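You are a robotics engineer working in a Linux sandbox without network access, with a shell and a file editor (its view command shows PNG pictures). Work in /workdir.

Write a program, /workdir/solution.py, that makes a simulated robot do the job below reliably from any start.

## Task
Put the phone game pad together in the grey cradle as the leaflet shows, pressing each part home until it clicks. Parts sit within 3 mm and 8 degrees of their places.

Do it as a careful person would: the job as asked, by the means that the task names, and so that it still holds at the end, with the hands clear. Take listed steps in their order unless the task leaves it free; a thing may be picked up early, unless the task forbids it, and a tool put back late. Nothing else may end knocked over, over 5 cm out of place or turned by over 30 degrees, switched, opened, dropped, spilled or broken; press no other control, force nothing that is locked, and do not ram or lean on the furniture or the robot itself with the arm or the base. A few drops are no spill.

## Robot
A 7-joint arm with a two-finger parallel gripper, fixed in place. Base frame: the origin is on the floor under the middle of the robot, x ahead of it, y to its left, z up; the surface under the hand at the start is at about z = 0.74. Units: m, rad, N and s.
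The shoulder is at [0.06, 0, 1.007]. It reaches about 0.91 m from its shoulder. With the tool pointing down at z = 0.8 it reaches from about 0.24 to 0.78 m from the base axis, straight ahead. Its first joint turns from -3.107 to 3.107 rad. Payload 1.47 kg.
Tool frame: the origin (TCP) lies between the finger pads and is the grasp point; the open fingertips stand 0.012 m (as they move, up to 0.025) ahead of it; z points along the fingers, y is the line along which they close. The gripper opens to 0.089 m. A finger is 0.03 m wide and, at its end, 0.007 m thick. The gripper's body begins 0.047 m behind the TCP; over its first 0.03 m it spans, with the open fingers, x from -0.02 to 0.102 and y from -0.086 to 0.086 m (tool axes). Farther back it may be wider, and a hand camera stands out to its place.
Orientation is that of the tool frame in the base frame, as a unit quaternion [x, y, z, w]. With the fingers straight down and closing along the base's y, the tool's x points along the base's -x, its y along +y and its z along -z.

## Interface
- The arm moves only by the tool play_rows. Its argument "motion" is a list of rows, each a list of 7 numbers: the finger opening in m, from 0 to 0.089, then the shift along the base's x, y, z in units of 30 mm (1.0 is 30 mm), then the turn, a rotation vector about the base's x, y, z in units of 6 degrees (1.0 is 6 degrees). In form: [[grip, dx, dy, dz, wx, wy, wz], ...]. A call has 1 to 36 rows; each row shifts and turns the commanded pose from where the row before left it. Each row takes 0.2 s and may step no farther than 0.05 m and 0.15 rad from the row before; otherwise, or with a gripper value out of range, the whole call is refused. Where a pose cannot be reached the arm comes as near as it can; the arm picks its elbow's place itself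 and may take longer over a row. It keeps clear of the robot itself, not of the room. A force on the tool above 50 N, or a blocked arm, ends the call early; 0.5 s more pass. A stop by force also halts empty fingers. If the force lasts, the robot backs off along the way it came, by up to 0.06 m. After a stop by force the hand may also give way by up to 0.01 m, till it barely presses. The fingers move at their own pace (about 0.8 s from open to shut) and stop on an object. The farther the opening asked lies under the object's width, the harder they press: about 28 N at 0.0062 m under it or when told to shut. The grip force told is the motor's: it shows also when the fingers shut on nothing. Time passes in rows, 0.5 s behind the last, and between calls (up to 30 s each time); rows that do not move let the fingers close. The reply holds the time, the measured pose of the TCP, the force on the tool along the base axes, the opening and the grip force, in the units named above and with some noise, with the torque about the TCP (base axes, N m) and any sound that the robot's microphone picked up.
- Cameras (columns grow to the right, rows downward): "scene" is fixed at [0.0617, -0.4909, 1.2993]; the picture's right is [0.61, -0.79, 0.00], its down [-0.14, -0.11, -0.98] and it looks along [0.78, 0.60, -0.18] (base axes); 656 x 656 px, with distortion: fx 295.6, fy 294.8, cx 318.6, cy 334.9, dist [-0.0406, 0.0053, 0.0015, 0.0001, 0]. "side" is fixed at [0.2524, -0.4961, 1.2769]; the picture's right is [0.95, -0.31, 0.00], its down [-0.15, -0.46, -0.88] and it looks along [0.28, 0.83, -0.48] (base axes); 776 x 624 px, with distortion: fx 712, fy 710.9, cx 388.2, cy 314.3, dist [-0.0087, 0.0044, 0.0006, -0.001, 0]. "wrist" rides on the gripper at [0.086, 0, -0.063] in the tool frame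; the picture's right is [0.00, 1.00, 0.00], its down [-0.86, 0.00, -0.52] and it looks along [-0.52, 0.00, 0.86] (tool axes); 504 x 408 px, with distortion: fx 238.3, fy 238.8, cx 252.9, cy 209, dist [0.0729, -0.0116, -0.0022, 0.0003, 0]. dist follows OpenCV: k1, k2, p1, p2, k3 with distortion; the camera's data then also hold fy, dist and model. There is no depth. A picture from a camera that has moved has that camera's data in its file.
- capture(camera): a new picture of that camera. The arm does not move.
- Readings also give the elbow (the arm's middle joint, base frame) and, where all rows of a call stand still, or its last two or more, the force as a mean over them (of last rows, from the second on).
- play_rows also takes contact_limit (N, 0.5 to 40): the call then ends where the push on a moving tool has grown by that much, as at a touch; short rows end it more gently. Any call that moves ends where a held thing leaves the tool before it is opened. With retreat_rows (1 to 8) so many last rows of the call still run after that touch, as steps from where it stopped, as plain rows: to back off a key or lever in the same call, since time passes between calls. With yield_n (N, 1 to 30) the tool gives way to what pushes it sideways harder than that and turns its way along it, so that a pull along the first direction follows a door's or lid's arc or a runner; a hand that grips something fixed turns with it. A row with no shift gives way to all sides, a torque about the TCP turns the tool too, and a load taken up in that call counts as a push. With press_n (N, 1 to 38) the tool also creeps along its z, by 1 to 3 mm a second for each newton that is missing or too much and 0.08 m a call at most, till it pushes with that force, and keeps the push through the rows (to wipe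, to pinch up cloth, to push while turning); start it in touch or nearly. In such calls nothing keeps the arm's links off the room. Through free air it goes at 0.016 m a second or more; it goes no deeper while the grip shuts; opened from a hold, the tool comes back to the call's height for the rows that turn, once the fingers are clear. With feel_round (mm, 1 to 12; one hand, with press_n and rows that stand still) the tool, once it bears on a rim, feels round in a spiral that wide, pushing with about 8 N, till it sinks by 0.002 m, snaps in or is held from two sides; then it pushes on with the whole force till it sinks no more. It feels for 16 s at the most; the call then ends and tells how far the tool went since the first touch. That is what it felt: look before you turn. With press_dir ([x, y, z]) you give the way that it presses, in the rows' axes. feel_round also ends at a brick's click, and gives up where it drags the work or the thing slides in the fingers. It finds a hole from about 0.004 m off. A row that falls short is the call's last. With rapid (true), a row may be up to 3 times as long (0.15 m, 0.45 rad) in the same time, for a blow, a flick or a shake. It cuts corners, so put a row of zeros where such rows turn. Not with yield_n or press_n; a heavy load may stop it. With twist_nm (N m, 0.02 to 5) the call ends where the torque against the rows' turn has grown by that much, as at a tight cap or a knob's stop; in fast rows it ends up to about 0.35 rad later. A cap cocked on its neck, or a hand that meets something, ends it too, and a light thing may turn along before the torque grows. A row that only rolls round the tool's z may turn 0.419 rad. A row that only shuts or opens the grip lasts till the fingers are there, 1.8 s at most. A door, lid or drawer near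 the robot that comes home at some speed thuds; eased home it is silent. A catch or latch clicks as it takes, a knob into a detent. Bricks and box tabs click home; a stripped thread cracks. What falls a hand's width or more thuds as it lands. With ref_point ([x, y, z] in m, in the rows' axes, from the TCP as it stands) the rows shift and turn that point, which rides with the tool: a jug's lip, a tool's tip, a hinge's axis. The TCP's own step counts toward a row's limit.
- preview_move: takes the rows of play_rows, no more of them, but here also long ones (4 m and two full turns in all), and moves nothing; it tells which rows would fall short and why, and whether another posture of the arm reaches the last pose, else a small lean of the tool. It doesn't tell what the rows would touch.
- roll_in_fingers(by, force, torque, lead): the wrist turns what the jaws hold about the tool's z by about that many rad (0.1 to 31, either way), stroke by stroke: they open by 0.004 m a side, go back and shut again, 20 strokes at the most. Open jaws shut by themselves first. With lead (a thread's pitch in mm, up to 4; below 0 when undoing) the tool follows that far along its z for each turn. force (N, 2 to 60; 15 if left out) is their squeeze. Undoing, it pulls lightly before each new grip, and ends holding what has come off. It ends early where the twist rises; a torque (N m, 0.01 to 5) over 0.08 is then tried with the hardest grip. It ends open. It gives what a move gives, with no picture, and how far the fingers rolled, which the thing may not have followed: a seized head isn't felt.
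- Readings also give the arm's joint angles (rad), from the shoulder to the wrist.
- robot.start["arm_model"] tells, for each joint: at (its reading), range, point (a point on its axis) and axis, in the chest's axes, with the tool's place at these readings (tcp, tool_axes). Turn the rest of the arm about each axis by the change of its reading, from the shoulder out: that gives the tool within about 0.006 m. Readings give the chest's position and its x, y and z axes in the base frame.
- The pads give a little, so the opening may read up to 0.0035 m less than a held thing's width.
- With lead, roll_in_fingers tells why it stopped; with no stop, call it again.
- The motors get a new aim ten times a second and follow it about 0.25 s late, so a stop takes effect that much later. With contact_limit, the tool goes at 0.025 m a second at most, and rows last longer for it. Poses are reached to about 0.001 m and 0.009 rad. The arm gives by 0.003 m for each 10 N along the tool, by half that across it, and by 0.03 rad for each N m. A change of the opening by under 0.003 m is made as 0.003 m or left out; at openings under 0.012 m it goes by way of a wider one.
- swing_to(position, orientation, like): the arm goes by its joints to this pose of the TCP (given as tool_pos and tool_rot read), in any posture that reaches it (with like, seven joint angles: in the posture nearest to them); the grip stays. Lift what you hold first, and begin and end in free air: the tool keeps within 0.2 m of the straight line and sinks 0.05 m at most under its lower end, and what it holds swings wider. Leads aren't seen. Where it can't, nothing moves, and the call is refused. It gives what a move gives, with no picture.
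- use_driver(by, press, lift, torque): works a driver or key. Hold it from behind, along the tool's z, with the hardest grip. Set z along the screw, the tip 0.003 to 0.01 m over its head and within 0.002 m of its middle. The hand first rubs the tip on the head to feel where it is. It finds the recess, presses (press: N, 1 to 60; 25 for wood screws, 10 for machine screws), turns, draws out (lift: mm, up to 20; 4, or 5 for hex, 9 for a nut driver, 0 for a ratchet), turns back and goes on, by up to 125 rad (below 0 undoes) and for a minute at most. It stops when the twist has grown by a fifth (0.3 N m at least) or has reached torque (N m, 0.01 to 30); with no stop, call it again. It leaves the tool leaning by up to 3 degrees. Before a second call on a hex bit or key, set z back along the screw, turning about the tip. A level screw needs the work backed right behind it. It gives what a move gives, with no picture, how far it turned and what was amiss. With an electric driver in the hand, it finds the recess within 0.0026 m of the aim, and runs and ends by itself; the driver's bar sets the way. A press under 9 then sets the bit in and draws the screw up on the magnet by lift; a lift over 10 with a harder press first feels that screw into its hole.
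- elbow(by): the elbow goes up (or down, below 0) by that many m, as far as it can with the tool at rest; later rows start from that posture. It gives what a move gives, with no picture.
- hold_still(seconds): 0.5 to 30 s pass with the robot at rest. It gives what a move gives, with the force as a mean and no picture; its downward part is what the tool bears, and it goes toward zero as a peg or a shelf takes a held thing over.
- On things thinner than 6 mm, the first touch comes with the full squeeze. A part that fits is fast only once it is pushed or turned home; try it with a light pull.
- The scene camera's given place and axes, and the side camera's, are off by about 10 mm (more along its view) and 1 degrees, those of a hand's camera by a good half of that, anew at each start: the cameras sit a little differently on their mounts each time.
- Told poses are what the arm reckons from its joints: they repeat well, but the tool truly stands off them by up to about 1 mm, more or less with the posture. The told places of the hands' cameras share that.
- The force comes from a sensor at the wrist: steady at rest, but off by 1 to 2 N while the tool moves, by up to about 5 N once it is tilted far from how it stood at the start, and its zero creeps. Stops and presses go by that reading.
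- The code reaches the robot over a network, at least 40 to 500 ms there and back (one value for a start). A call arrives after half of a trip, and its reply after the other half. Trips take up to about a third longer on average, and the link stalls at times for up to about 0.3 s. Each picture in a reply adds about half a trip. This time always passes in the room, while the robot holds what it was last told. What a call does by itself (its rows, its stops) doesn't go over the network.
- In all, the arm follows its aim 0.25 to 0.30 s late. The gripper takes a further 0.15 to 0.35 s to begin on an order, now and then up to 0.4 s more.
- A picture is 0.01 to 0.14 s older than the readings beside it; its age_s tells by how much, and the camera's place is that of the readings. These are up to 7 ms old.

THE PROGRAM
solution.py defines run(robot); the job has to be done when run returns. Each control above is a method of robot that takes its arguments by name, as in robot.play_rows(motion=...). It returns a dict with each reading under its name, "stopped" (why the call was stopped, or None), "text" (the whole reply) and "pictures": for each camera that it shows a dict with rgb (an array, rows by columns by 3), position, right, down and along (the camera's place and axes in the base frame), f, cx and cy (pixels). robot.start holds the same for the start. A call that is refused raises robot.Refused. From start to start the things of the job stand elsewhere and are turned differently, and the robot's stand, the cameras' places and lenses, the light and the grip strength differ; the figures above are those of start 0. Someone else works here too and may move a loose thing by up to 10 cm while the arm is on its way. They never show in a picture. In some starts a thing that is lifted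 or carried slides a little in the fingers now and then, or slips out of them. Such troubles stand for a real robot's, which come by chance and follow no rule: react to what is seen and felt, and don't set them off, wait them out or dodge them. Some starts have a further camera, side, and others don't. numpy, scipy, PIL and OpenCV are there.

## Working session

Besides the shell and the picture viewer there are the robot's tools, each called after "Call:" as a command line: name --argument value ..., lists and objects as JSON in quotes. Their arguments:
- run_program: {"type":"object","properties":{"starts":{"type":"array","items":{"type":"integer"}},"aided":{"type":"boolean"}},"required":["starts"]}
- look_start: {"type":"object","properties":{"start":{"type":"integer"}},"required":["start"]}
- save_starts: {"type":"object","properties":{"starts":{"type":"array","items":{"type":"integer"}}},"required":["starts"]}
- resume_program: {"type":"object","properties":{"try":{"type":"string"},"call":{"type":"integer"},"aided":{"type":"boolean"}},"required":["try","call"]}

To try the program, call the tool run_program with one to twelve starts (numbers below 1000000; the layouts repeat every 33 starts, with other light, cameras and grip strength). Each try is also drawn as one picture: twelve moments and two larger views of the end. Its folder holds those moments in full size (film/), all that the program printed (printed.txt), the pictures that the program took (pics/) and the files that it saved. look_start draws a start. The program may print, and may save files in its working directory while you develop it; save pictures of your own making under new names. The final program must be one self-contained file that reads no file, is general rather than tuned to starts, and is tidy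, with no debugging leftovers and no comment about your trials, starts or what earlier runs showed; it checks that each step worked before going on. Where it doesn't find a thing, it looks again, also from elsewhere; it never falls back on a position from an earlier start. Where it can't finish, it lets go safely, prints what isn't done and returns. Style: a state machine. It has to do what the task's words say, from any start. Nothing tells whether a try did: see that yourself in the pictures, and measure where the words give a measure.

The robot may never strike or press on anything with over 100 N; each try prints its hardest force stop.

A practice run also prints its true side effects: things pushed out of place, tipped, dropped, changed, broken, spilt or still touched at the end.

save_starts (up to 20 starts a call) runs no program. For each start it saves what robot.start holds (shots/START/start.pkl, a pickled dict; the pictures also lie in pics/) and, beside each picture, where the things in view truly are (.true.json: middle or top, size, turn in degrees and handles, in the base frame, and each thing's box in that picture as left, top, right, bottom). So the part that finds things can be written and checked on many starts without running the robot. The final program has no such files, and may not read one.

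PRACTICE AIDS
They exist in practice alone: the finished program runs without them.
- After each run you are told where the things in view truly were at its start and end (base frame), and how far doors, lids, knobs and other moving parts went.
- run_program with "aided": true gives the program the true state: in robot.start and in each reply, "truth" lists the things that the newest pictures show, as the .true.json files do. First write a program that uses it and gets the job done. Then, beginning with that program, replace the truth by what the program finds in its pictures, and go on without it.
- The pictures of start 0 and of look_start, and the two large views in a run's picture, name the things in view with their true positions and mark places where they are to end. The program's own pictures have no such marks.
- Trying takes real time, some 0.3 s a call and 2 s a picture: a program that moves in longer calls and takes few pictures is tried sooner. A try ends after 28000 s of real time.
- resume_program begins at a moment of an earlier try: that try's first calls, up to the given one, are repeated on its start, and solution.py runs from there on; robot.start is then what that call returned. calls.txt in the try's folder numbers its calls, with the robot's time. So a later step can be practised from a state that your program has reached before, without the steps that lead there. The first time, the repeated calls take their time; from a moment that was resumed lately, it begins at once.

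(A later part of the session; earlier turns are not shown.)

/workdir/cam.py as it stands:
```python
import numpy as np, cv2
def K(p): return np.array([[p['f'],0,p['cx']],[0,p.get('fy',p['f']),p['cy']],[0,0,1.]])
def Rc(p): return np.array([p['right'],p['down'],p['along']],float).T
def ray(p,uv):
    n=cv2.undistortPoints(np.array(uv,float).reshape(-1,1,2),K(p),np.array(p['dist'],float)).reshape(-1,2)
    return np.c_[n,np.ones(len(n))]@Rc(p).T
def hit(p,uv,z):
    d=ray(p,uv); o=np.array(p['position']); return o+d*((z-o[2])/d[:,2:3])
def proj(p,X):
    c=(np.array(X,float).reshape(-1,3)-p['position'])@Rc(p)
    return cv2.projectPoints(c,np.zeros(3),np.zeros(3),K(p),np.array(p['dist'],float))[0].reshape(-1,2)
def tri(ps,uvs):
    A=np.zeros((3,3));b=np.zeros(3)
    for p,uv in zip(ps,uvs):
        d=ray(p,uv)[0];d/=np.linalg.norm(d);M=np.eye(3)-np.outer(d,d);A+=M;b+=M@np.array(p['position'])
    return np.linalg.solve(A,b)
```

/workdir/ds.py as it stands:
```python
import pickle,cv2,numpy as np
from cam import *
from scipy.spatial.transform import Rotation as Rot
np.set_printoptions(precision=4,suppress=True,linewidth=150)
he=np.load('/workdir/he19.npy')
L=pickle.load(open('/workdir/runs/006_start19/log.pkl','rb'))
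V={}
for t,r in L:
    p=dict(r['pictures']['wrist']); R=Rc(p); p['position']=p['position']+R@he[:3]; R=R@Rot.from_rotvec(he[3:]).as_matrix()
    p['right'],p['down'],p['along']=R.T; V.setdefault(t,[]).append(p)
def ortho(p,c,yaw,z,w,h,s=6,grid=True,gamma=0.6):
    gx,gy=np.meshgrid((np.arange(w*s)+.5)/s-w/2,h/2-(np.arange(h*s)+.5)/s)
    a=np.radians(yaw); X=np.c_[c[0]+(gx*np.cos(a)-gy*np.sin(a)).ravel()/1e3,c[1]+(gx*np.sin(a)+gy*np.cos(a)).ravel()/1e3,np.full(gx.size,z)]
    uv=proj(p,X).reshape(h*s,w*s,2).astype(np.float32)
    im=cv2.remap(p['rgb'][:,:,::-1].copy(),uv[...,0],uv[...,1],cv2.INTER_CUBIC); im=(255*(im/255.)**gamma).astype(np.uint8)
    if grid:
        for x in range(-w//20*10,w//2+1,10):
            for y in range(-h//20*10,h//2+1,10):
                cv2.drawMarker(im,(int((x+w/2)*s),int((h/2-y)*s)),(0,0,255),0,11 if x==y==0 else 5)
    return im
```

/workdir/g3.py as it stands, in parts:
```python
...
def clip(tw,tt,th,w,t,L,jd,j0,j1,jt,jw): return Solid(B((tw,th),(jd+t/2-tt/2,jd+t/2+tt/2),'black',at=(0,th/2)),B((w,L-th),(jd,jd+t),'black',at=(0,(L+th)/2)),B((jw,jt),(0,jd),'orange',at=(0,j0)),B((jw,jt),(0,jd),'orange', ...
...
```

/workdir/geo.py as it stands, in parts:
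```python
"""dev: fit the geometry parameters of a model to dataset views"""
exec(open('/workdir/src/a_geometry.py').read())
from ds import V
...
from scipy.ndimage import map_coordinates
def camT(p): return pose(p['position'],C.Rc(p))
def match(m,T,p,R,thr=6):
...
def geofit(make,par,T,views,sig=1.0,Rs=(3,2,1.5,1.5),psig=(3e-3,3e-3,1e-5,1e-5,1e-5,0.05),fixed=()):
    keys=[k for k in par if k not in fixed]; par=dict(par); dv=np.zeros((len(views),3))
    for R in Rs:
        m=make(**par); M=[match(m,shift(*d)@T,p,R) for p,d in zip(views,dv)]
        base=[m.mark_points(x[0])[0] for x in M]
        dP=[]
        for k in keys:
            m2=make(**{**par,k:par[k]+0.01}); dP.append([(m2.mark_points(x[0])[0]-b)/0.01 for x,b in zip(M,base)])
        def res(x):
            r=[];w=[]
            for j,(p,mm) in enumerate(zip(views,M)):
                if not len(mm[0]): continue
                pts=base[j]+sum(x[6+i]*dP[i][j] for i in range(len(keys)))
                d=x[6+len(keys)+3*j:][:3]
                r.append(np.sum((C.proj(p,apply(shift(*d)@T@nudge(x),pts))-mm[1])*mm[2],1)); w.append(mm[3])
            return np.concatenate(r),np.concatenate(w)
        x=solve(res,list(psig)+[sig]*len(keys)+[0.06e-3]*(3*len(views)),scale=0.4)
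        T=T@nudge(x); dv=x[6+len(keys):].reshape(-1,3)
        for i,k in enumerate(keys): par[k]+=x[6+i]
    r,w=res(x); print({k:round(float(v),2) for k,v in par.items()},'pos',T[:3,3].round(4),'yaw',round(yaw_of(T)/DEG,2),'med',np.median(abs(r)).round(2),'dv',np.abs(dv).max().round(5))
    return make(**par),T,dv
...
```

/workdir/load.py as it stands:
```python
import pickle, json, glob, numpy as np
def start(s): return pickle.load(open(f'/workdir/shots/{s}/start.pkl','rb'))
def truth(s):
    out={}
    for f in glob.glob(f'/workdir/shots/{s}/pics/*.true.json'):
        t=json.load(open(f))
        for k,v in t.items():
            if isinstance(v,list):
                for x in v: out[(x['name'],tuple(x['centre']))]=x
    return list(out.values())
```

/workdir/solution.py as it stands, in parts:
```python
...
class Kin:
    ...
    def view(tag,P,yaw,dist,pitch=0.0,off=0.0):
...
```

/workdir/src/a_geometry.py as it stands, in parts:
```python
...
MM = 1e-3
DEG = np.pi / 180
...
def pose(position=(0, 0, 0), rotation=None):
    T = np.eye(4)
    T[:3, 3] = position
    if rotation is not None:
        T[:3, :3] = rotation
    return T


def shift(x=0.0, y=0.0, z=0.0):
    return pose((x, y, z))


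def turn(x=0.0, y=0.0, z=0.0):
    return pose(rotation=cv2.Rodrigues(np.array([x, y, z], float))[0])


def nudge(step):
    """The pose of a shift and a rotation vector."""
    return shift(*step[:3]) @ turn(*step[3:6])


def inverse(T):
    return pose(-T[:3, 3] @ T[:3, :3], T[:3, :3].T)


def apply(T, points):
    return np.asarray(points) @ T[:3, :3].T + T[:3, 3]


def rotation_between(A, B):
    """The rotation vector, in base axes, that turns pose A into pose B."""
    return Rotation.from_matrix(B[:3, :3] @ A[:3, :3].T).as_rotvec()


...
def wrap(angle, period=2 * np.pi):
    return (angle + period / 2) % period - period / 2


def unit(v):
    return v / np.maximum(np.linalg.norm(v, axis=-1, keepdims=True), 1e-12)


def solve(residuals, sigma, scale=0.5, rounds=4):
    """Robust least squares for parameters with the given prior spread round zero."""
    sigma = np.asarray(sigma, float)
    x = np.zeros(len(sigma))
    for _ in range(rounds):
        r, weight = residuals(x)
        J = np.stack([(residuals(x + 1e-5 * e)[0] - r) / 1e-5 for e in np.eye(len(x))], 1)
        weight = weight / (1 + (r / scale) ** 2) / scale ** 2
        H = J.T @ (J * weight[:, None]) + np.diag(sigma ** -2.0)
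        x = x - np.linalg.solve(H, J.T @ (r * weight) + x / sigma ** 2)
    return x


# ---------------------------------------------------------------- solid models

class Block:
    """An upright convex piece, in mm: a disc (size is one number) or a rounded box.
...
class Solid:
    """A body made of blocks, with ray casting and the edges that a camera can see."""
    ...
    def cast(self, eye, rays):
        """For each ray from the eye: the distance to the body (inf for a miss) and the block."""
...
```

View /workdir/v/a.png

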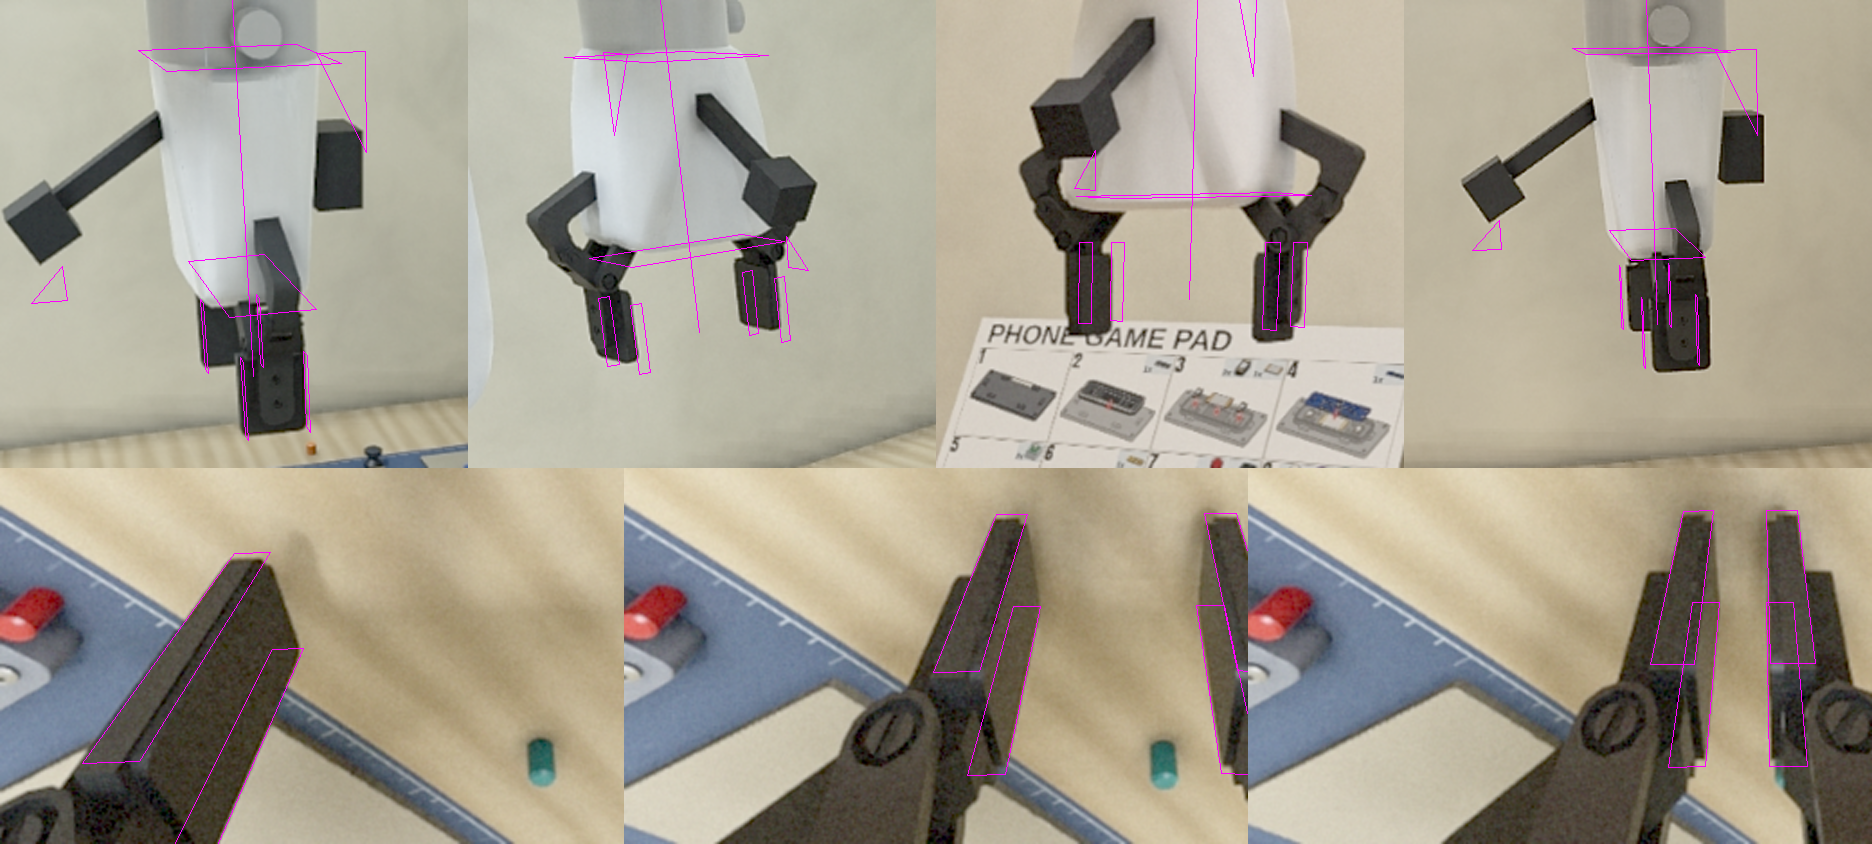

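```bash
cd /workdir && python - <<'E'
import re
s=open('src/a_geometry.py').read()
old=s[s.index('def solve('):s.index('# ---------------------------------------------------------------- solid models')]
new='''def solve(residuals, x, sigma, scale=0.5, rounds=4):
    """Robust least squares from x on, for parameters with the given prior spread round zero."""
    sigma = np.asarray(sigma, float)
    for _ in range(rounds):
        r, weight = residuals(x)
        J = np.stack([(residuals(x + 1e-5 * e)[0] - r) / 1e-5 for e in np.eye(len(x))], 1)
        weight = weight / (1 + (r / scale) ** 2) / scale ** 2
        H = J.T @ (J * weight[:, None]) + np.diag(sigma ** -2.0)
        x = x - np.linalg.solve(H, J.T @ (r * weight) + x / sigma ** 2)
    return x


'''
s=s.replace(old,new)
open('src/a_geometry.py','w').write(s)
g=open('geo.py').read()
g=g.replace("x=solve(res,list(psig)+[sig]*len(keys)+[0.06e-3]*(3*len(views)),scale=0.4)","sg=list(psig)+[sig]*len(keys)+[0.06e-3]*(3*len(views)); x=solve(res,np.zeros(len(sg)),sg,scale=0.4)")
open('geo.py','w').write(g)
E
cat > src/b_parts.py <<'E'


# ---------------------------------------------------------------- the parts and their seats
# The pad frame lies on the bench under the middle of the cradle: x runs along the cradle
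# and y toward its CLIP SIDE. Each model stands on z = 0 the way it sits in the pad.

def mirrored(x, y):
    return [(x, y), (-x, y)]


def corners(x, y):
    return mirrored(x, y) + mirrored(x, -y)


BUTTON_PLACES = {"orange": (46, 14), "teal": (66, 14), "white": (42, -8), "purple": (62, -8)}

# turns: how many ways round a part fits (0: any way); hold: the block that the fingers take
Kind = namedtuple("Kind", "name solid turns hold")


def button(paint, width, height):
    solid = Solid(Block(width - 0.8, (0, 4), paint), Block(width, (4, height), paint), spacing=1.0)
    return Kind(paint + " button", solid, 0, solid.blocks[1])


def kind(name, turns, *blocks, spacing=1.2):
    return Kind(name, Solid(*blocks, spacing=spacing), turns, blocks[0])


CRADLE = kind(
    "cradle", 1,
    Block((196, 96), (0, 11.8), "grey", corner=6),
    Block((56, 11.2), (11.8, 11.9), "white", at=(0, 41)),
    *[Block(6.4, (11.8, 12.6), "steel", at=at) for at in corners(89.5, 39)],
    *[Block((20, 8), (11.8, 19.8), "grey", at=at) for at in corners(44, 33.4)],
    *[Block((8, 16), (11.8, 19.8), "grey", at=at) for at in mirrored(81.4, 0)],
    spacing=3)
HOLDER = kind(
    "clip holder", 2,
    Block((42, 19.2), (0, 13), "card", corner=2),
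    Block((30.4, 7.4), (0, 13), "card", cut=True))
SHELL = kind(
    "shell", 1,
    Block((154, 58), (0, 11.5), "black", corner=12.5),
    Block((150, 53.5), (11.5, 13), "black", corner=10.5),
    Block((147, 50), (4.5, 13), "black", corner=8.5, cut=True),
    Block((50.8, 32.6), (2, 4.5), "black", cut=True),
    *[Block((14.8, 24.6), (2, 4.5), "black", at=at, cut=True) for at in mirrored(53, 0)],
    *[Block(7, (4.5, 14.3), "black", at=at) for at in mirrored(38, 11) + mirrored(38, -13)],
    *[Block(4, (14.3, 17.5), "steel", at=at) for at in mirrored(38, 11)],
    *[Block(4, (17.5, 20), "steel", at=at, top=1.5) for at in mirrored(38, 11)],
    spacing=2)
MOTOR = kind(
    "motor", 2,
    Block((13.8, 23.8), (0, 10.6), "black", corner=1.5),
    Block((9, 12), (10.6, 10.7), "white"),
    *[Block((9, 3.3), (10.6, 10.7), "gold", at=(0, y)) for y in (-9, 9)])
CELL = kind(
    "cell", 2,
    Block((50, 32), (0, 6.8), "steel"),
    *[Block((6.4, 32), (6.8, 6.9), "gold", at=at) for at in mirrored(21.8, 0)],
    spacing=2)
BOARD = kind(
    "board", 1,
    Block((128, 42), (0, 1.5), "blue", corner=8),
    Block((10, 10), (1.5, 1.8), "black", at=(0, 12)),
    *[Block((20.7, 20.7), (1.5, 4.5), "white", at=at) for at in mirrored(21, -9)],
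    *[Block((15.7, 15.7), (1.5, 4.5), "white", at=at, cut=True) for at in mirrored(21, -9)],
    *[Block(6.2, (1.5, 1.6), "gold", at=at)
      for at in ((-54, 4), (46, 13), (56, 11), (42, -8), (58, -8), (0, 2))],
    spacing=2)
STICK = kind(
    "stick module", 4,
    Block((14.8, 14.8), (0, 10), "white"),
    Block((11, 11), (10, 10.1), "green"),
    Block(4, (10, 16), "white"))
COVER = kind(
    "cover", 1,
    Block((154, 58), (0, 17.5), "yellow", corner=12.4),
    *[Block(22.6, (0, 17.5), "yellow", at=at, cut=True) for at in mirrored(21, -9)],
    *[Block(10.4, (13, 17.5), "yellow", at=at, cut=True) for at in BUTTON_PLACES.values()],
    Block(9.4, (13, 17.5), "yellow", at=(0, 7), cut=True),
    Block((12.4, 12.4), (13, 17.5), "yellow", at=(-53.3, 1.8), cut=True),
    Block((22.6, 7), (13, 17.5), "yellow", at=(0, 21), cut=True),
    spacing=2)
KEY = kind(
    "steering key", 4,
    Block((23.8, 23.8), (5.6, 12.7), "black", corner=5),
    Block((11, 11), (0, 5.6), "black"),
    *[Block(4.5, (12.7, 12.8), "dot", at=at) for at in ((8, 0), (-8, 0), (0, 8), (0, -8))])
CAP = kind(
    "thumb cap", 0,
    Block(18.8, (14, 18), "black"),
    Block(10, (11.5, 14), "black", top=18.8),
    Block(10, (9, 11.5), "black"),
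    Block(19.9, (2, 9), "black", top=10),
    Block(19.9, (0, 2), "black"))
CLIP = kind(
    "phone clip", 1,
    Block((29.8, 5.8), (5.2, 88), "black"),
    Block((22, 5.4), (0, 5.2), "black"),
    *[Block((28.6, 11.5), z, "orange", at=(0, -8.65)) for z in ((13.9, 18.3), (83.6, 88))],
    spacing=2)
RED_BUTTON = button("red", 8.8, 11)
BUTTONS = {paint: button(paint, 10, 11.6) for paint in BUTTON_PLACES}

Step = namedtuple("Step", "kind seat")


def step(part, x, y, z):
    return Step(part, shift(x * MM, y * MM, z * MM))


STEPS = [
    step(SHELL, 0, 0, 12),
    step(MOTOR, -53, 0, 14), step(MOTOR, 53, 0, 14), step(CELL, 0, 0, 14),
    step(BOARD, 0, 0, 26.3),
    step(STICK, -21, -9, 27.8), step(STICK, 21, -9, 27.8),
    step(COVER, 0, 0, 23.5),
    step(RED_BUTTON, 0, 7, 36), step(KEY, -53.3, 1.8, 36),
    *[step(BUTTONS[paint], *at, 36) for paint, at in BUTTON_PLACES.items()],
    step(CAP, -21, -9, 39), step(CAP, 21, -9, 39),
    step(CLIP, 0, 21, 36),
]

WIDEST = 0.089


def fingertip(opening):
    """How far the fingertips stand ahead of the TCP; the linkage advances them as they close."""
    return np.sqrt(0.055 ** 2 - (opening / 2 - 0.009) ** 2) - 0.03004


def fingers(opening):
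    """The two fingers in the tool frame."""
    tip, half = fingertip(opening) / MM, opening / 2 / MM
    return Solid(*[Block((width, outer - inner), (tip - back, tip - front), "hand",
                         at=(0, side * (half + (inner + outer) / 2)))
                   for side in (-1, 1)
                   for width, inner, outer, front, back in ((31, -0.3, 7.5, -0.4, 39),
                                                            (26, 7, 15, 8, 39),
                                                            (38, 2, 50, 38, 75))],
                 spacing=50)
E
cat > src/c_vision.py <<'E'


# ---------------------------------------------------------------- pictures and model fitting

Matches = namedtuple("Matches", "points pixels normals weights expected")
Fit = namedtuple("Fit", "pose support")


class View:
    """A picture with its camera. `covers` are the (solid, pose) pairs that ride in front of it."""

    def __init__(self, picture, mount=np.eye(4), covers=()):
        self.rgb = np.asarray(picture["rgb"], np.float32)
        self.focus = np.array([picture["f"], picture.get("fy", picture["f"])])
        self.middle = np.array([picture["cx"], picture["cy"]])
        self.dist = np.array(picture.get("dist", np.zeros(5)), float)
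        axes = np.array([picture[name] for name in ("right", "down", "along")], float).T
        self.told = pose(picture["position"], Rotation.from_matrix(axes).as_matrix())
        self.pose = self.told @ mount
        self.covers = list(covers)

    @property
    def eye(self):
        return self.pose[:3, 3]

    def project(self, points, camera=None):
        local = apply(inverse(self.pose if camera is None else camera), points)
        depth = np.maximum(local[..., 2], 1e-3)
        x, y = np.clip(local[..., 0] / depth, -1.6, 1.6), np.clip(local[..., 1] / depth, -1.6, 1.6)
        k1, k2, p1, p2, k3 = self.dist
        r2 = x * x + y * y
        gain = 1 + r2 * (k1 + r2 * (k2 + r2 * k3)) + 2 * (p1 * y + p2 * x)
        return np.stack([x * gain + p2 * r2, y * gain + p1 * r2], -1) * self.focus + self.middle

    def shows(self, pixels, border=3):
        size = np.array(self.rgb.shape[1::-1])
        return np.all((pixels > border) & (pixels < size - 1 - border), -1)

    def hides(self, points, covers=()):
        hidden = np.zeros(len(points), bool)
        for solid, T in self.covers + list(covers):
            eye = apply(inverse(T), self.eye)
            offsets = apply(inverse(T), points) - eye
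            hidden |= solid.cast(eye, unit(offsets))[0] < np.linalg.norm(offsets, axis=1) - 0.5 * MM
        return hidden

    def match(self, solid, T, reach, covers=()):
        """Looks for the solid's edges up to `reach` pixels from where pose T puts them."""
        edges = solid.edges(apply(inverse(T), self.eye), 0.8 / self.focus[0])
        points = apply(T, edges.points)
        pixels = self.project(points)
        across = edges.across @ T[:3, :3].T * 0.4 * MM
        seen = self.shows(pixels, reach + 3) \
            & ~self.hides(points + across, covers) & ~self.hides(points - across, covers)
        if not seen.any():
            return Matches(np.zeros((0, 3)), np.zeros((0, 2)), np.zeros((0, 2)), np.zeros(0), 0)
        local, pixels = edges.points[seen], pixels[seen]
        along = unit(self.project(apply(T, local + 0.1 * MM * edges.tangents[seen])) - pixels)
        normals = along[:, ::-1] * (-1, 1)
        offsets = np.arange(-reach - 1, reach + 1.1, 0.25)
        line = pixels[:, None] + offsets[:, None] * normals[:, None]
        profile = sum(cv2.remap(self.rgb, (line + k * along[:, None]).astype(np.float32), None,
                                cv2.INTER_CUBIC) for k in (-1, 0, 1)) / 3
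        step = np.linalg.norm(profile[:, 6:] - profile[:, :-6], axis=2)
        offsets = offsets[4:-4]
        peaks = (step[:, 1:-1] > step[:, :-2]) & (step[:, 1:-1] >= step[:, 2:])
        merit = peaks * step[:, 1:-1] * np.exp(-0.85 * (offsets / reach) ** 2)
        best = merit.argmax(1)
        before, top, after = (step[np.arange(len(best)), best + k] for k in range(3))
        offset = offsets[best] + 0.125 * (before - after) / np.minimum(before - 2 * top + after, -1e-6)
        found = merit.max(1) > 5
        return Matches(local[found], (pixels + offset[:, None] * normals)[found], normals[found],
                       np.minimum(1, top[found] / 30), len(local))

    def misfit(self, matches, T, camera=None):
        pixels = self.project(apply(T, matches.points), camera)
        return np.sum((pixels - matches.pixels) * matches.normals, 1)


def fit(solid, guess, views, sigma, frame=None, reaches=(3, 2, 1.5), covers=()):
    """Moves a solid onto its edges in the views; sigma is the freedom along and about `frame`."""
    frame = shift(*apply(guess, solid.centre)) if frame is None else frame
    local = inverse(frame) @ guess

    def residuals(x):
        T = frame @ nudge(x) @ local
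        return (np.concatenate([view.misfit(m, T) for view, m in zip(views, matches)]),
                np.concatenate([m.weights for m in matches]))

    x = np.zeros(6)
    for reach in reaches:
        matches = [view.match(solid, frame @ nudge(x) @ local, reach, covers) for view in views]
        x = solve(residuals, x, sigma)
    misfits, weights = residuals(x)
    support = np.sum(weights * (np.abs(misfits) < 0.8)) / max(1, sum(m.expected for m in matches))
    return Fit(frame @ nudge(x) @ local, float(support))
E
cat > src/d_arm.py <<'E'


# ---------------------------------------------------------------- the arm

POINTING_DOWN = turn(y=np.pi)
CAMERA_IN_TOOL = pose((0.086, 0, -0.063), [[0, -0.856, -0.517], [1, 0, 0], [0, -0.517, 0.856]])


def hand_down(yaw, lean=0.0):
    """The tool pointing down with its camera looking along `yaw`, leaning that way by `lean`."""
    return turn(z=yaw) @ turn(y=-lean) @ POINTING_DOWN


class Kinematics:
    """The arm's model, for many postures at a time."""

    def __init__(self, start):
        model = start["arm_model"]
        chest = pose(start["chest position"], np.array(start["chest axes"]).T)
        self.rest, self.limits = np.array(model["at"]), np.array(model["range"])
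        self.points = apply(chest, model["point"])
        self.axes = unit(np.array(model["axis"]) @ chest[:3, :3].T)
        self.crosses = [np.cross(np.eye(3), axis) for axis in self.axes]
        axes = Rotation.from_matrix(np.array(model["tool_axes"]).T).as_matrix()
        self.tool = chest @ pose(model["tcp"], axes)
        self.shoulder = self.points[1]

    def forward(self, joints):
        """Tool poses, and a point and the direction of each joint's axis."""
        T = np.tile(np.eye(4), (len(joints), 1, 1))
        points, axes = [], []
        for angle, point, axis, K in zip((joints - self.rest).T, self.points, self.axes, self.crosses):
            points.append(T[:, :3, :3] @ point + T[:, :3, 3])
            axes.append(T[:, :3, :3] @ axis)
            link = np.tile(np.eye(4), (len(joints), 1, 1))
            link[:, :3, :3] += np.sin(angle)[:, None, None] * K + (1 - np.cos(angle))[:, None, None] * (K @ K)
            link[:, :3, 3] = point - link[:, :3, :3] @ point
            T = T @ link
        return T @ self.tool, np.stack(points, 1), np.stack(axes, 1)

    def postures(self, targets):
        """Elbow-up joint angles for each tool pose, and whether they reach it with some room."""
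        targets = np.array(targets)
        wrists = targets[:, :3, 3] - 0.25 * targets[:, :3, 2] - self.shoulder
        joints = np.tile([0, 0.2, 0, 1.6, 0, 1.2, 0], (len(targets), 1))
        joints[:, 0] = np.arctan2(wrists[:, 1], wrists[:, 0])
        joints[:, 6] = joints[:, 0] - np.arctan2(-targets[:, 0, 1], targets[:, 1, 1])
        for _ in range(50):
            tools, points, axes = self.forward(joints)
            turns = Rotation.from_matrix(targets[:, :3, :3] @ tools[:, :3, :3].transpose(0, 2, 1))
            error = np.c_[targets[:, :3, 3] - tools[:, :3, 3], 0.3 * turns.as_rotvec()]
            Jt = np.concatenate([np.cross(axes, tools[:, None, :3, 3] - points), 0.3 * axes], 2)
            J = Jt.transpose(0, 2, 1)
            upright = -0.3 * joints[..., None] * (np.arange(7) == 2)[:, None]
            change = upright + Jt @ np.linalg.solve(J @ Jt + 1e-4 * np.eye(6), error[..., None] - J @ upright)
            largest = np.abs(change).max(1)
            joints = joints + change[..., 0] * 0.3 / np.maximum(largest, 0.3)
            joints[:, :6] = np.clip(joints[:, :6], self.limits[:6, 0] + 0.05, self.limits[:6, 1] - 0.05)
            joints[:, 3] = np.minimum(joints[:, 3], 2.5)
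            if largest.max() < 1e-4:
                break
        joints[:, 6] = wrap(joints[:, 6])
        reached = np.linalg.norm(error, axis=1) < 0.5 * MM
        return joints, reached & (np.abs(joints[:, 6]) < self.limits[6, 1] - 0.12)


class Arm:
    """The robot's controls in terms of poses."""

    def __init__(self, robot):
        self.robot = robot
        self.reading = robot.start
        self.kinematics = Kinematics(robot.start)
        self.grip = WIDEST
        self.mount = np.eye(4)

    @property
    def tool(self):
        return pose(self.reading["tool_pos"], Rotation.from_quat(self.reading["tool_rot"]).as_matrix())

    @property
    def joints(self):
        return np.array(self.reading["joint angles"])

    @property
    def opening(self):
        return self.reading["opening"]

    def row(self, offset=np.zeros(3), rotation=np.zeros(3)):
        return [float(v) for v in (self.grip, *offset / 0.03, *rotation / (6 * DEG))]

    def play(self, rows, **options):
        """Plays rows and tells why they were stopped, if they were."""
        for first in range(0, len(rows), 36):
            self.reading = self.robot.play_rows(motion=rows[first:first + 36], **options)
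            if self.reading["stopped"]:
                break
        return self.reading["stopped"]

    def move(self, *targets, stride=0.045, rest=0, **options):
        """Goes through the poses in straight lines, then stands for `rest` rows."""
        rows, here = [], self.tool
        for target in targets:
            offset, rotation = target[:3, 3] - here[:3, 3], rotation_between(here, target)
            count = int(max(np.linalg.norm(offset) / stride, np.linalg.norm(rotation) / 0.145)) + 1
            rows += [self.row(offset / count, rotation / count)] * count
            here = target
        return self.play(rows + [self.row()] * rest, **options)

    def swing(self, target, joints):
        self.reading = self.robot.swing_to(
            position=target[:3, 3].tolist(), like=joints.tolist(),
            orientation=Rotation.from_matrix(target[:3, :3]).as_quat().tolist())

    def set_grip(self, opening):
        self.grip = float(np.clip(opening, 0, WIDEST))
        self.play([self.row()])

    def look(self):
        picture = self.robot.capture(camera="wrist")["pictures"]["wrist"]
        return View(picture, self.mount, [(fingers(self.opening), self.tool)])
E
cat > dev.py <<'E'
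"""dev: load the sections as one namespace"""
import glob as _g
for _f in sorted(_g.glob('/workdir/src/*.py')): exec(compile(open(_f).read(),_f,'exec'))
np.set_printoptions(precision=4,suppress=True,linewidth=170)
def overlay(view,items,size=(420,320),pad=8,gamma=0.55,covers=()):
    """crop round the first item, edges drawn as dots; picture turned upright"""
    uvs=[]
    for solid,T in items:
        e=solid.edges(apply(inverse(T),view.eye),0.8/238); P=apply(T,e.points); uvs.append(view.project(P[~view.hides(P,covers)]))
    box=view.project(apply(items[0][1],items[0][0].hull)); lo=box.min(0)-pad; hi=box.max(0)+pad; s=min(size[0]/(hi-lo)[0],size[1]/(hi-lo)[1]); c=(lo+hi)/2
    A=np.array([[-s,0,size[0]/2+c[0]*s],[0,-s,size[1]/2+c[1]*s]]); im=cv2.warpAffine((255*(np.clip(view.rgb[:,:,::-1],0,255)/255.)**gamma).astype(np.uint8),A,size,flags=cv2.INTER_CUBIC)
    for uv,col in zip(uvs,[(255,0,255),(0,255,0),(255,255,0),(0,0,255)]*9):
        for q in uv@A[:,:2].T+A[:,2]: cv2.circle(im,(int(q[0]*8),int(q[1]*8)),8,col,-1,cv2.LINE_AA,3)
    return im
def sheet(ims,n,name='/workdir/v/a.png',labels=None):
    ims=[i.copy() for i in ims]
    for i,l in zip(ims,labels or []): cv2.putText(i,str(l),(3,14),0,0.5,(0,0,0),3); cv2.putText(i,str(l),(3,14),0,0.5,(255,255,255),1)
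    ims=ims+[np.zeros_like(ims[0])]*(-len(ims)%n)
    cv2.imwrite(name,np.vstack([np.hstack(ims[i:i+n]) for i in range(0,len(ims),n)]))
E
python - <<'E'
import time; t=time.time()
exec(open('/workdir/dev.py').read()); print('load',time.time()-t)
from load import *
import pickle
s=start(19); k=Kinematics(s)
print(k.forward(np.array([s['joint angles']]))[0][0], s['tool_pos'], k.shoulder)
t=time.time()
T=[shift(r,0.1,0.77)@hand_down(y,l) for r in np.arange(0.25,0.96,0.02) for y,l in((0,0),(0.1,30*DEG),(0.1,45*DEG),(1.5,0),(2.6,0),(1.0,0.5),(3.0,-0.5))]
q,ok=k.postures(T); print(time.time()-t); 
for r,o in zip(np.arange(0.25,0.96,0.02),ok.reshape(-1,7)): print(round(r,2),o.astype(int),end=' | ')
print(q.reshape(-1,7,7)[20])
t=time.time(); k.postures(T[70:71]); print(time.time()-t)
t=time.time(); fingers(0.02); print(time.time()-t, fingertip(0.0889),fingertip(0))
E
```

```text
load 1.7971394062042236
[[-1.     -0.0024 -0.0036  0.3739]
 [-0.0024  1.     -0.0007  0.1148]
 [ 0.0036 -0.0007 -1.      1.0613]
 [ 0.      0.      0.      1.    ]] [0.3741, 0.1148, 1.0614] [0.0598 0.0001 1.0069]
0.1164546012878418
0.25 [0 0 0 0 0 0 0] | 0.27 [0 0 0 0 0 0 0] | 0.29 [0 0 0 0 0 0 0] | 0.31 [0 0 0 0 0 0 0] | 0.33 [0 0 0 0 0 0 0] | 0.35 [0 0 0 0 0 0 0] | 0.37 [0 0 0 0 0 0 0] | 0.39 [0 0 0 0 0 0 0] | 0.41 [0 0 0 0 0 0 0] | 0.43 [0 0 0 0 0 0 0] | 0.45 [1 0 0 1 1 0 0] | 0.47 [1 0 0 1 1 0 0] | 0.49 [1 0 0 1 1 1 1] | 0.51 [1 0 0 1 1 1 0] | 0.53 [1 0 0 1 1 1 1] | 0.55 [0 0 0 1 1 1 1] | 0.57 [0 1 0 1 1 1 1] | 0.59 [0 1 0 1 1 1 1] | 0.61 [0 1 0 1 1 1 1] | 0.63 [0 1 0 1 1 1 1] | 0.65 [0 1 0 1 1 1 1] | 0.67 [0 1 0 1 1 1 1] | 0.69 [0 1 0 1 1 1 1] | 0.71 [0 1 1 1 1 1 1] | 0.73 [0 0 1 1 1 1 1] | 0.75 [0 0 1 1 1 1 1] | 0.77 [0 0 1 1 1 1 1] | 0.79 [0 0 1 0 0 1 1] | 0.81 [0 0 1 0 0 1 1] | 0.83 [0 0 1 0 0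 1 1] | 0.85 [0 0 1 0 0 0 1] | 0.87 [0 0 1 0 0 0 1] | 0.89 [0 0 0 0 0 0 0] | 0.91 [0 0 0 0 0 0 0] | 0.93 [0 0 0 0 0 0 0] | 0.95 [0 0 0 0 0 0 0] | [[ 0.1647  0.677   0.0029  1.6732 -0.0025  0.7914 -2.9723]
 [ 0.3834  0.5801 -0.1023  2.1032  0.7597 -0.0723  2.583 ]
 [ 0.4404  0.6109 -0.2534  1.8886  3.0043  0.12    0.2788]
 [ 0.1647  0.6768  0.0029  1.6735 -0.0025  0.7913  1.8108]
 [ 0.1646  0.6768  0.0029  1.6735 -0.0026  0.7912  0.7108]
 [ 0.0859  0.5845  0.0195  1.927   0.9205  0.4769  1.4422]
 [ 0.6108  0.605  -0.393   2.1267  0.2018 -0.006   0.2728]]
0.023897886276245117
0.004899263381958008 0.01201112959243782 0.024218639865002143
```

```bash
cd /workdir && sed -i 's/joints\[:, 6\] = joints\[:, 0\] - np.arctan2/joints[:, 6] = np.pi + joints[:, 0] - np.arctan2/' src/d_arm.py && python - <<'E'
import time; t=time.time()
exec(open('/workdir/dev.py').read()); print('load',time.time()-t)
from load import *
s=start(19); k=Kinematics(s)
t=time.time()
T=[shift(r,0.1,0.77)@hand_down(y,l) for r in np.arange(0.25,0.96,0.02) for y,l in((0.6,0),(0.5,30*DEG),(0.5,45*DEG),(1.5,0),(2.6,0),(1.0,0.5),(3.2,-0.5),(0.1,1.0))]
q,ok=k.postures(T); print(time.time()-t); 
for r,o in zip(np.arange(0.25,0.96,0.02),ok.reshape(-1,8)): print(round(r,2),o.astype(int),end=' | ')
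print();print(q.reshape(-1,8,7)[20]);print(q.reshape(-1,8,7)[26]);print(q.reshape(-1,8,7)[5])
for q4 in (2.3,2.5,2.6,2.7,2.8):
    T,P,Z=k.forward(np.array([[0,1.2,0,q4,0,0,0.]])); print(q4,np.linalg.norm(P[0,5]-P[0,1]),P[0,5],P[0,1])
E
```

```text
load 0.5114290714263916
0.16969823837280273
0.25 [0 0 0 0 0 0 0 0] | 0.27 [0 0 0 0 0 0 0 0] | 0.29 [0 0 0 0 0 0 0 0] | 0.31 [0 0 0 0 0 0 0 0] | 0.33 [0 0 0 0 0 0 0 0] | 0.35 [0 0 0 0 0 0 0 0] | 0.37 [0 0 0 0 0 0 0 0] | 0.39 [0 0 0 0 0 0 0 0] | 0.41 [0 0 0 0 0 0 0 0] | 0.43 [0 0 0 0 0 0 0 0] | 0.45 [1 0 0 1 1 0 1 0] | 0.47 [1 1 0 1 1 0 1 0] | 0.49 [1 1 0 1 1 1 0 0] | 0.51 [1 1 1 1 1 1 0 0] | 0.53 [1 0 1 1 1 1 0 0] | 0.55 [1 0 1 1 1 1 0 0] | 0.57 [1 1 1 1 1 1 1 0] | 0.59 [1 1 1 1 1 1 1 0] | 0.61 [1 1 0 1 1 1 1 0] | 0.63 [1 1 0 1 1 1 1 0] | 0.65 [1 1 0 1 1 1 1 0] | 0.67 [1 1 0 1 1 1 1 0] | 0.69 [1 1 0 1 1 1 1 0] | 0.71 [1 1 0 1 1 1 1 0] | 0.73 [1 1 1 1 1 1 1 0] | 0.75 [1 1 1 1 1 1 1 0] | 0.77 [1 1 1 1 1 1 1 0] | 0.79 [0 1 1 0 0 1 1 0] | 0.81 [0 1 1 0 0 1 1 0] | 0.83 [0 1 1 0 0 1 1 0] | 0.85 [0 1 1 0 0 0 1 0] | 0.87 [0 1 1 0 0 0 1 0] | 0.89 [0 0 1 0 0 0 0 0] | 0.91 [0 0 1 0 0 0 0 0] | 0.93 [0 0 0 0 0 0 0 0] | 0.95 [0 0 0 0 0 0 0 0] | 
[[ 0.1672  0.6769 -0.      1.6733  0.      0.7913  2.7092]
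 [ 0.1763  0.5626  0.0573  2.0236  1.1384  0.1205  1.7515]
 [-0.1739  0.6977  0.1267  2.1659 -0.7299 -0.5117 -2.965 ]
 [ 0.1672  0.6768 -0.      1.6735  0.      0.7913  1.8092]
 [ 0.1671  0.6768 -0.      1.6735  0.      0.7912  0.7091]
 [ 0.1021  0.5848  0.0013  1.9254  0.9339  0.4836  1.4347]
 [ 0.2767  0.5586 -0.1336  2.1442 -0.2136 -0.0556  0.3394]
 [ 0.2196  0.7956 -0.0021  2.2652  0.1244 -0.9197  3.1314]]
[[ 0.1393  1.2113 -0.      0.7075  0.0001  1.2227  2.6813]
 [ 0.1225  0.8489  0.0191  1.5531  0.6039  0.2962  2.2324]
 [-0.3642  0.9672  0.603   1.731   0.2551 -0.1414  2.2131]
 [ 0.1393  1.211  -0.      0.7082  0.0001  1.2224  1.7813]
 [ 0.1392  1.2109 -0.      0.7083  0.0001  1.2223  0.6812]
 [ 0.0556  0.9267  0.0014  1.338   0.6638  0.6793  1.7146]
 [ 0.1461  0.8403 -0.0131  1.6023 -0.1469  0.2026  0.2183]
 [ 0.1691  0.9687 -0.0029  1.7972  0.0956 -0.6254  3.1027]]
[[ 0.3311 -0.535  -0.0002  2.5    -0.0002  0.6541  2.8732]
 [ 1.0234 -1.9746  1.025   2.5     0.9498  1.7581  3.0367]
 [-3.0043 -1.9746 -2.0956  2.5    -0.5938  3.0567  1.3557]
 [ 0.3311 -0.5366 -0.0002  2.5    -0.0002  0.6549  1.9731]
 [ 0.331  -0.5373 -0.0002  2.5    -0.0002  0.6553  0.873 ]
 [ 0.9372 -1.9746  1.2591  2.5     1.4246  1.8177  2.3674]
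 [-0.6863 -1.9746 -1.2325  2.5    -1.0925  1.8513  0.0761]
 [ 3.0043 -0.2299  2.8934  2.5     0.1063 -1.6081  2.737 ]]
2.3 0.37984132940772586 [0.3043 0.0002 0.7162] [0.0598 0.0001 1.0069]
2.5 0.32607894797332587 [0.2362 0.0002 0.7326] [0.0598 0.0001 1.0069]
2.6 0.29806257006728054 [0.2037 0.0002 0.7459] [0.0598 0.0001 1.0069]
2.7 0.26941561724925417 [0.1726 0.0002 0.7623] [0.0598 0.0001 1.0069]
2.8 0.2402505931775387 [0.1434 0.0002 0.7817] [0.0598 0.0001 1.0069]
```

```bash
cd /workdir && python - <<'E'
s=open('src/d_arm.py').read()
old=s[s.index('    def postures('):s.index('class Arm:')]
new='''    def postures(self, targets):
        """Elbow-up joint angles for each tool pose, and whether they reach it with some room."""
        wrists = np.array([[0, 1.2, 0], [0, -0.7, 0], [1.4, 0.6, -1.4], [-1.4, 0.6, 1.4]])
        count = len(targets)
        targets = np.repeat(np.array(targets), len(wrists), 0)
        flanges = targets[:, :3, 3] - 0.25 * targets[:, :3, 2] - self.shoulder
        joints = np.c_[np.tile([0, 0.5, 0, 1.8], (len(targets), 1)), np.tile(wrists, (count, 1))]
        joints[:, 0] = np.arctan2(flanges[:, 1], flanges[:, 0])
        joints[:, 6] += np.pi + joints[:, 0] - np.arctan2(-targets[:, 0, 1], targets[:, 1, 1])
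        lowest, highest = self.limits[:6, 0] + 0.08, self.limits[:6, 1] - 0.08
        lowest[3] = 0.3
        for _ in range(40):
            tools, points, axes = self.forward(joints)
            turns = Rotation.from_matrix(targets[:, :3, :3] @ tools[:, :3, :3].transpose(0, 2, 1))
            error = np.c_[targets[:, :3, 3] - tools[:, :3, 3], 0.3 * turns.as_rotvec()]
            Jt = np.concatenate([np.cross(axes, tools[:, None, :3, 3] - points), 0.3 * axes], 2)
            J = Jt.transpose(0, 2, 1)
            upright = -0.3 * joints[..., None] * (np.arange(7) == 2)[:, None]
            gain = np.linalg.solve(J @ Jt + 2e-5 * np.eye(6), error[..., None] - J @ upright)
            change = (upright + Jt @ gain)[..., 0]
            joints += change * 0.3 / np.maximum(np.abs(change).max(1, keepdims=True), 0.3)
            joints[:, :6] = np.clip(joints[:, :6], lowest, highest)
        joints[:, 6] = wrap(joints[:, 6])
        reached = (np.linalg.norm(error, axis=1) < 0.5 * MM) & (np.abs(joints[:, 2]) < 0.8) \\
            & (np.abs(joints[:, 6]) < self.limits[6, 1] - 0.12)
        strain = 3 * np.abs(joints[:, 2]) + 0.3 * np.abs(joints[:, 4]) + 100 * ~reached
        best = strain.reshape(count, -1).argmin(1) + len(wrists) * np.arange(count)
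        return joints[best], reached[best]


'''
open('src/d_arm.py','w').write(s.replace(old,new))
E
python - <<'E'
import time; t=time.time()
exec(open('/workdir/dev.py').read()); print('load',time.time()-t)
from load import *
s=start(19); k=Kinematics(s)
t=time.time()
T=[shift(r,0.1,0.77)@hand_down(y,l) for r in np.arange(0.25,0.96,0.02) for y,l in((0.6,0),(0.5,30*DEG),(0.5,45*DEG),(1.5,0),(2.6,0),(1.0,0.5),(3.2,-0.5),(0.1,1.0))]
q,ok=k.postures(T); print(time.time()-t); 
for r,o in zip(np.arange(0.25,0.96,0.02),ok.reshape(-1,8)): print(round(r,2),o.astype(int),end=' | ')
print();print(q.reshape(-1,8,7)[20]);print(q.reshape(-1,8,7)[26]);print(q.reshape(-1,8,7)[5])
for q4 in (0,0.1,0.2,0.3,0.4,0.5,0.6,0.7):
    T,P,Z=k.forward(np.array([[0,1.2,0,q4,0,0,0.]])); print(q4,np.linalg.norm(P[0,5]-P[0,1]),P[0,5],P[0,1])
E
```

```text
load 0.5039451122283936
0.45096755027770996
0.25 [0 0 0 0 0 0 0 0] | 0.27 [0 0 0 0 0 0 0 0] | 0.29 [0 1 0 1 1 1 1 0] | 0.31 [1 1 0 1 1 1 1 0] | 0.33 [1 1 1 1 1 1 1 0] | 0.35 [1 1 1 1 1 1 1 0] | 0.37 [1 1 1 1 1 1 1 1] | 0.39 [1 1 1 1 1 1 1 1] | 0.41 [1 1 1 1 1 1 1 1] | 0.43 [1 1 1 1 1 1 1 1] | 0.45 [1 1 1 1 1 1 1 1] | 0.47 [1 1 1 1 1 1 1 1] | 0.49 [1 1 1 1 1 1 1 1] | 0.51 [1 1 1 1 1 1 1 1] | 0.53 [1 1 1 1 1 1 1 1] | 0.55 [1 1 1 1 1 1 1 1] | 0.57 [1 1 1 1 1 1 1 1] | 0.59 [1 1 1 1 1 1 1 0] | 0.61 [1 1 1 1 1 1 1 0] | 0.63 [1 1 1 1 1 1 1 0] | 0.65 [1 1 1 1 1 1 1 0] | 0.67 [1 1 1 1 1 1 1 0] | 0.69 [1 1 1 1 1 1 1 0] | 0.71 [1 1 1 1 1 1 1 0] | 0.73 [1 1 1 1 1 1 1 0] | 0.75 [1 1 1 1 1 1 1 0] | 0.77 [1 1 1 1 1 1 1 0] | 0.79 [0 1 1 0 0 1 1 1] | 0.81 [0 1 1 0 0 1 1 1] | 0.83 [0 1 1 0 0 1 1 1] | 0.85 [0 1 1 0 0 0 1 1] | 0.87 [0 1 1 0 0 0 1 1] | 0.89 [0 0 1 0 0 0 0 1] | 0.91 [0 0 1 0 0 0 0 1] | 0.93 [0 0 0 0 0 0 0 0] | 0.95 [0 0 0 0 0 0 0 0] | 
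[[ 0.1672  0.6769 -0.      1.6733  0.      0.7913  2.7092]
 [ 0.2299  0.5635 -0.0012  2.0161  1.1896  0.1452  1.7201]
 [-0.079   0.6986  0.009   2.1431 -0.812  -0.5485 -2.8397]
 [ 0.1672  0.6768 -0.      1.6735  0.      0.7913  1.8092]
 [ 0.1671  0.6768 -0.      1.6735  0.      0.7912  0.7091]
 [ 0.1042  0.5848 -0.0011  1.9252  0.9357  0.4845  1.4337]
 [ 0.0447  0.5682  0.025   2.0619 -0.9354  0.0193  0.9357]
 [ 0.218   0.7956 -0.0004  2.2652  0.125  -0.9198  3.1298]]
[[ 0.1393  1.2113  0.      0.7075  0.0001  1.2227  2.6813]
 [ 0.1515  0.85   -0.0159  1.5475  0.6574  0.3089  2.1995]
 [ 0.1615  0.8507  0.0001  1.5488  1.6294  0.2371  1.2669]
 [ 0.1393  1.211  -0.      0.7082  0.0001  1.2224  1.7813]
 [ 0.1392  1.2109 -0.      0.7083  0.0001  1.2223  0.6812]
 [ 0.0587  0.9268 -0.003   1.3376  0.6684  0.6808  1.7125]
 [ 0.1512  0.8403 -0.0183  1.6027 -0.1342  0.202   0.2092]
 [ 0.1679  0.9687 -0.001   1.7972  0.0968 -0.6254  3.1004]]
[[ 0.331  -0.0836  0.      2.8312 -0.0001  0.3939  2.8731]
 [ 0.3944 -0.0606  0.0003  2.7916  2.6983  0.1225  0.3495]
 [ 0.2744 -0.1283  0.0002  2.9821  2.8114  0.5082  0.1306]
 [ 0.331  -0.0837 -0.      2.8313 -0.0001  0.3939  1.9731]
 [ 0.3308 -0.0838 -0.      2.8314 -0.0001  0.3939  0.873 ]
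 [ 0.3242 -0.1076  0.0004  2.8859  1.697   0.3068  0.8262]
 [ 0.2351 -0.0672 -0.0004  2.81   -2.4119  0.1268  2.5714]
 [ 0.9204  0.9684 -0.1425  3.0438  0.5258 -1.5781 -2.5335]]
0 0.6359903549982932 [0.6431 0.0004 1.2604] [0.0598 0.0001 1.0069]
0.1 0.6415955799394119 [0.6612 0.0004 1.2303] [0.0598 0.0001 1.0069]
0.2 0.6456085204920105 [0.6763 0.0004 1.1986] [0.0598 0.0001 1.0069]
0.3 0.6480189353321851 [0.6881 0.0004 1.1656] [0.0598 0.0001 1.0069]
0.4 0.6488206754083203 [0.6965 0.0004 1.1315] [0.0598 0.0001 1.0069]
0.5 0.6480116958630202 [0.7015 0.0004 1.0968] [0.0598 0.0001 1.0069]
0.6 0.6455940600190461 [0.7031 0.0004 1.0617] [0.0598 0.0001 1.0069]
0.7 0.6415739353574336 [0.7011 0.0004 1.0267] [0.0598 0.0001 1.0069]
```

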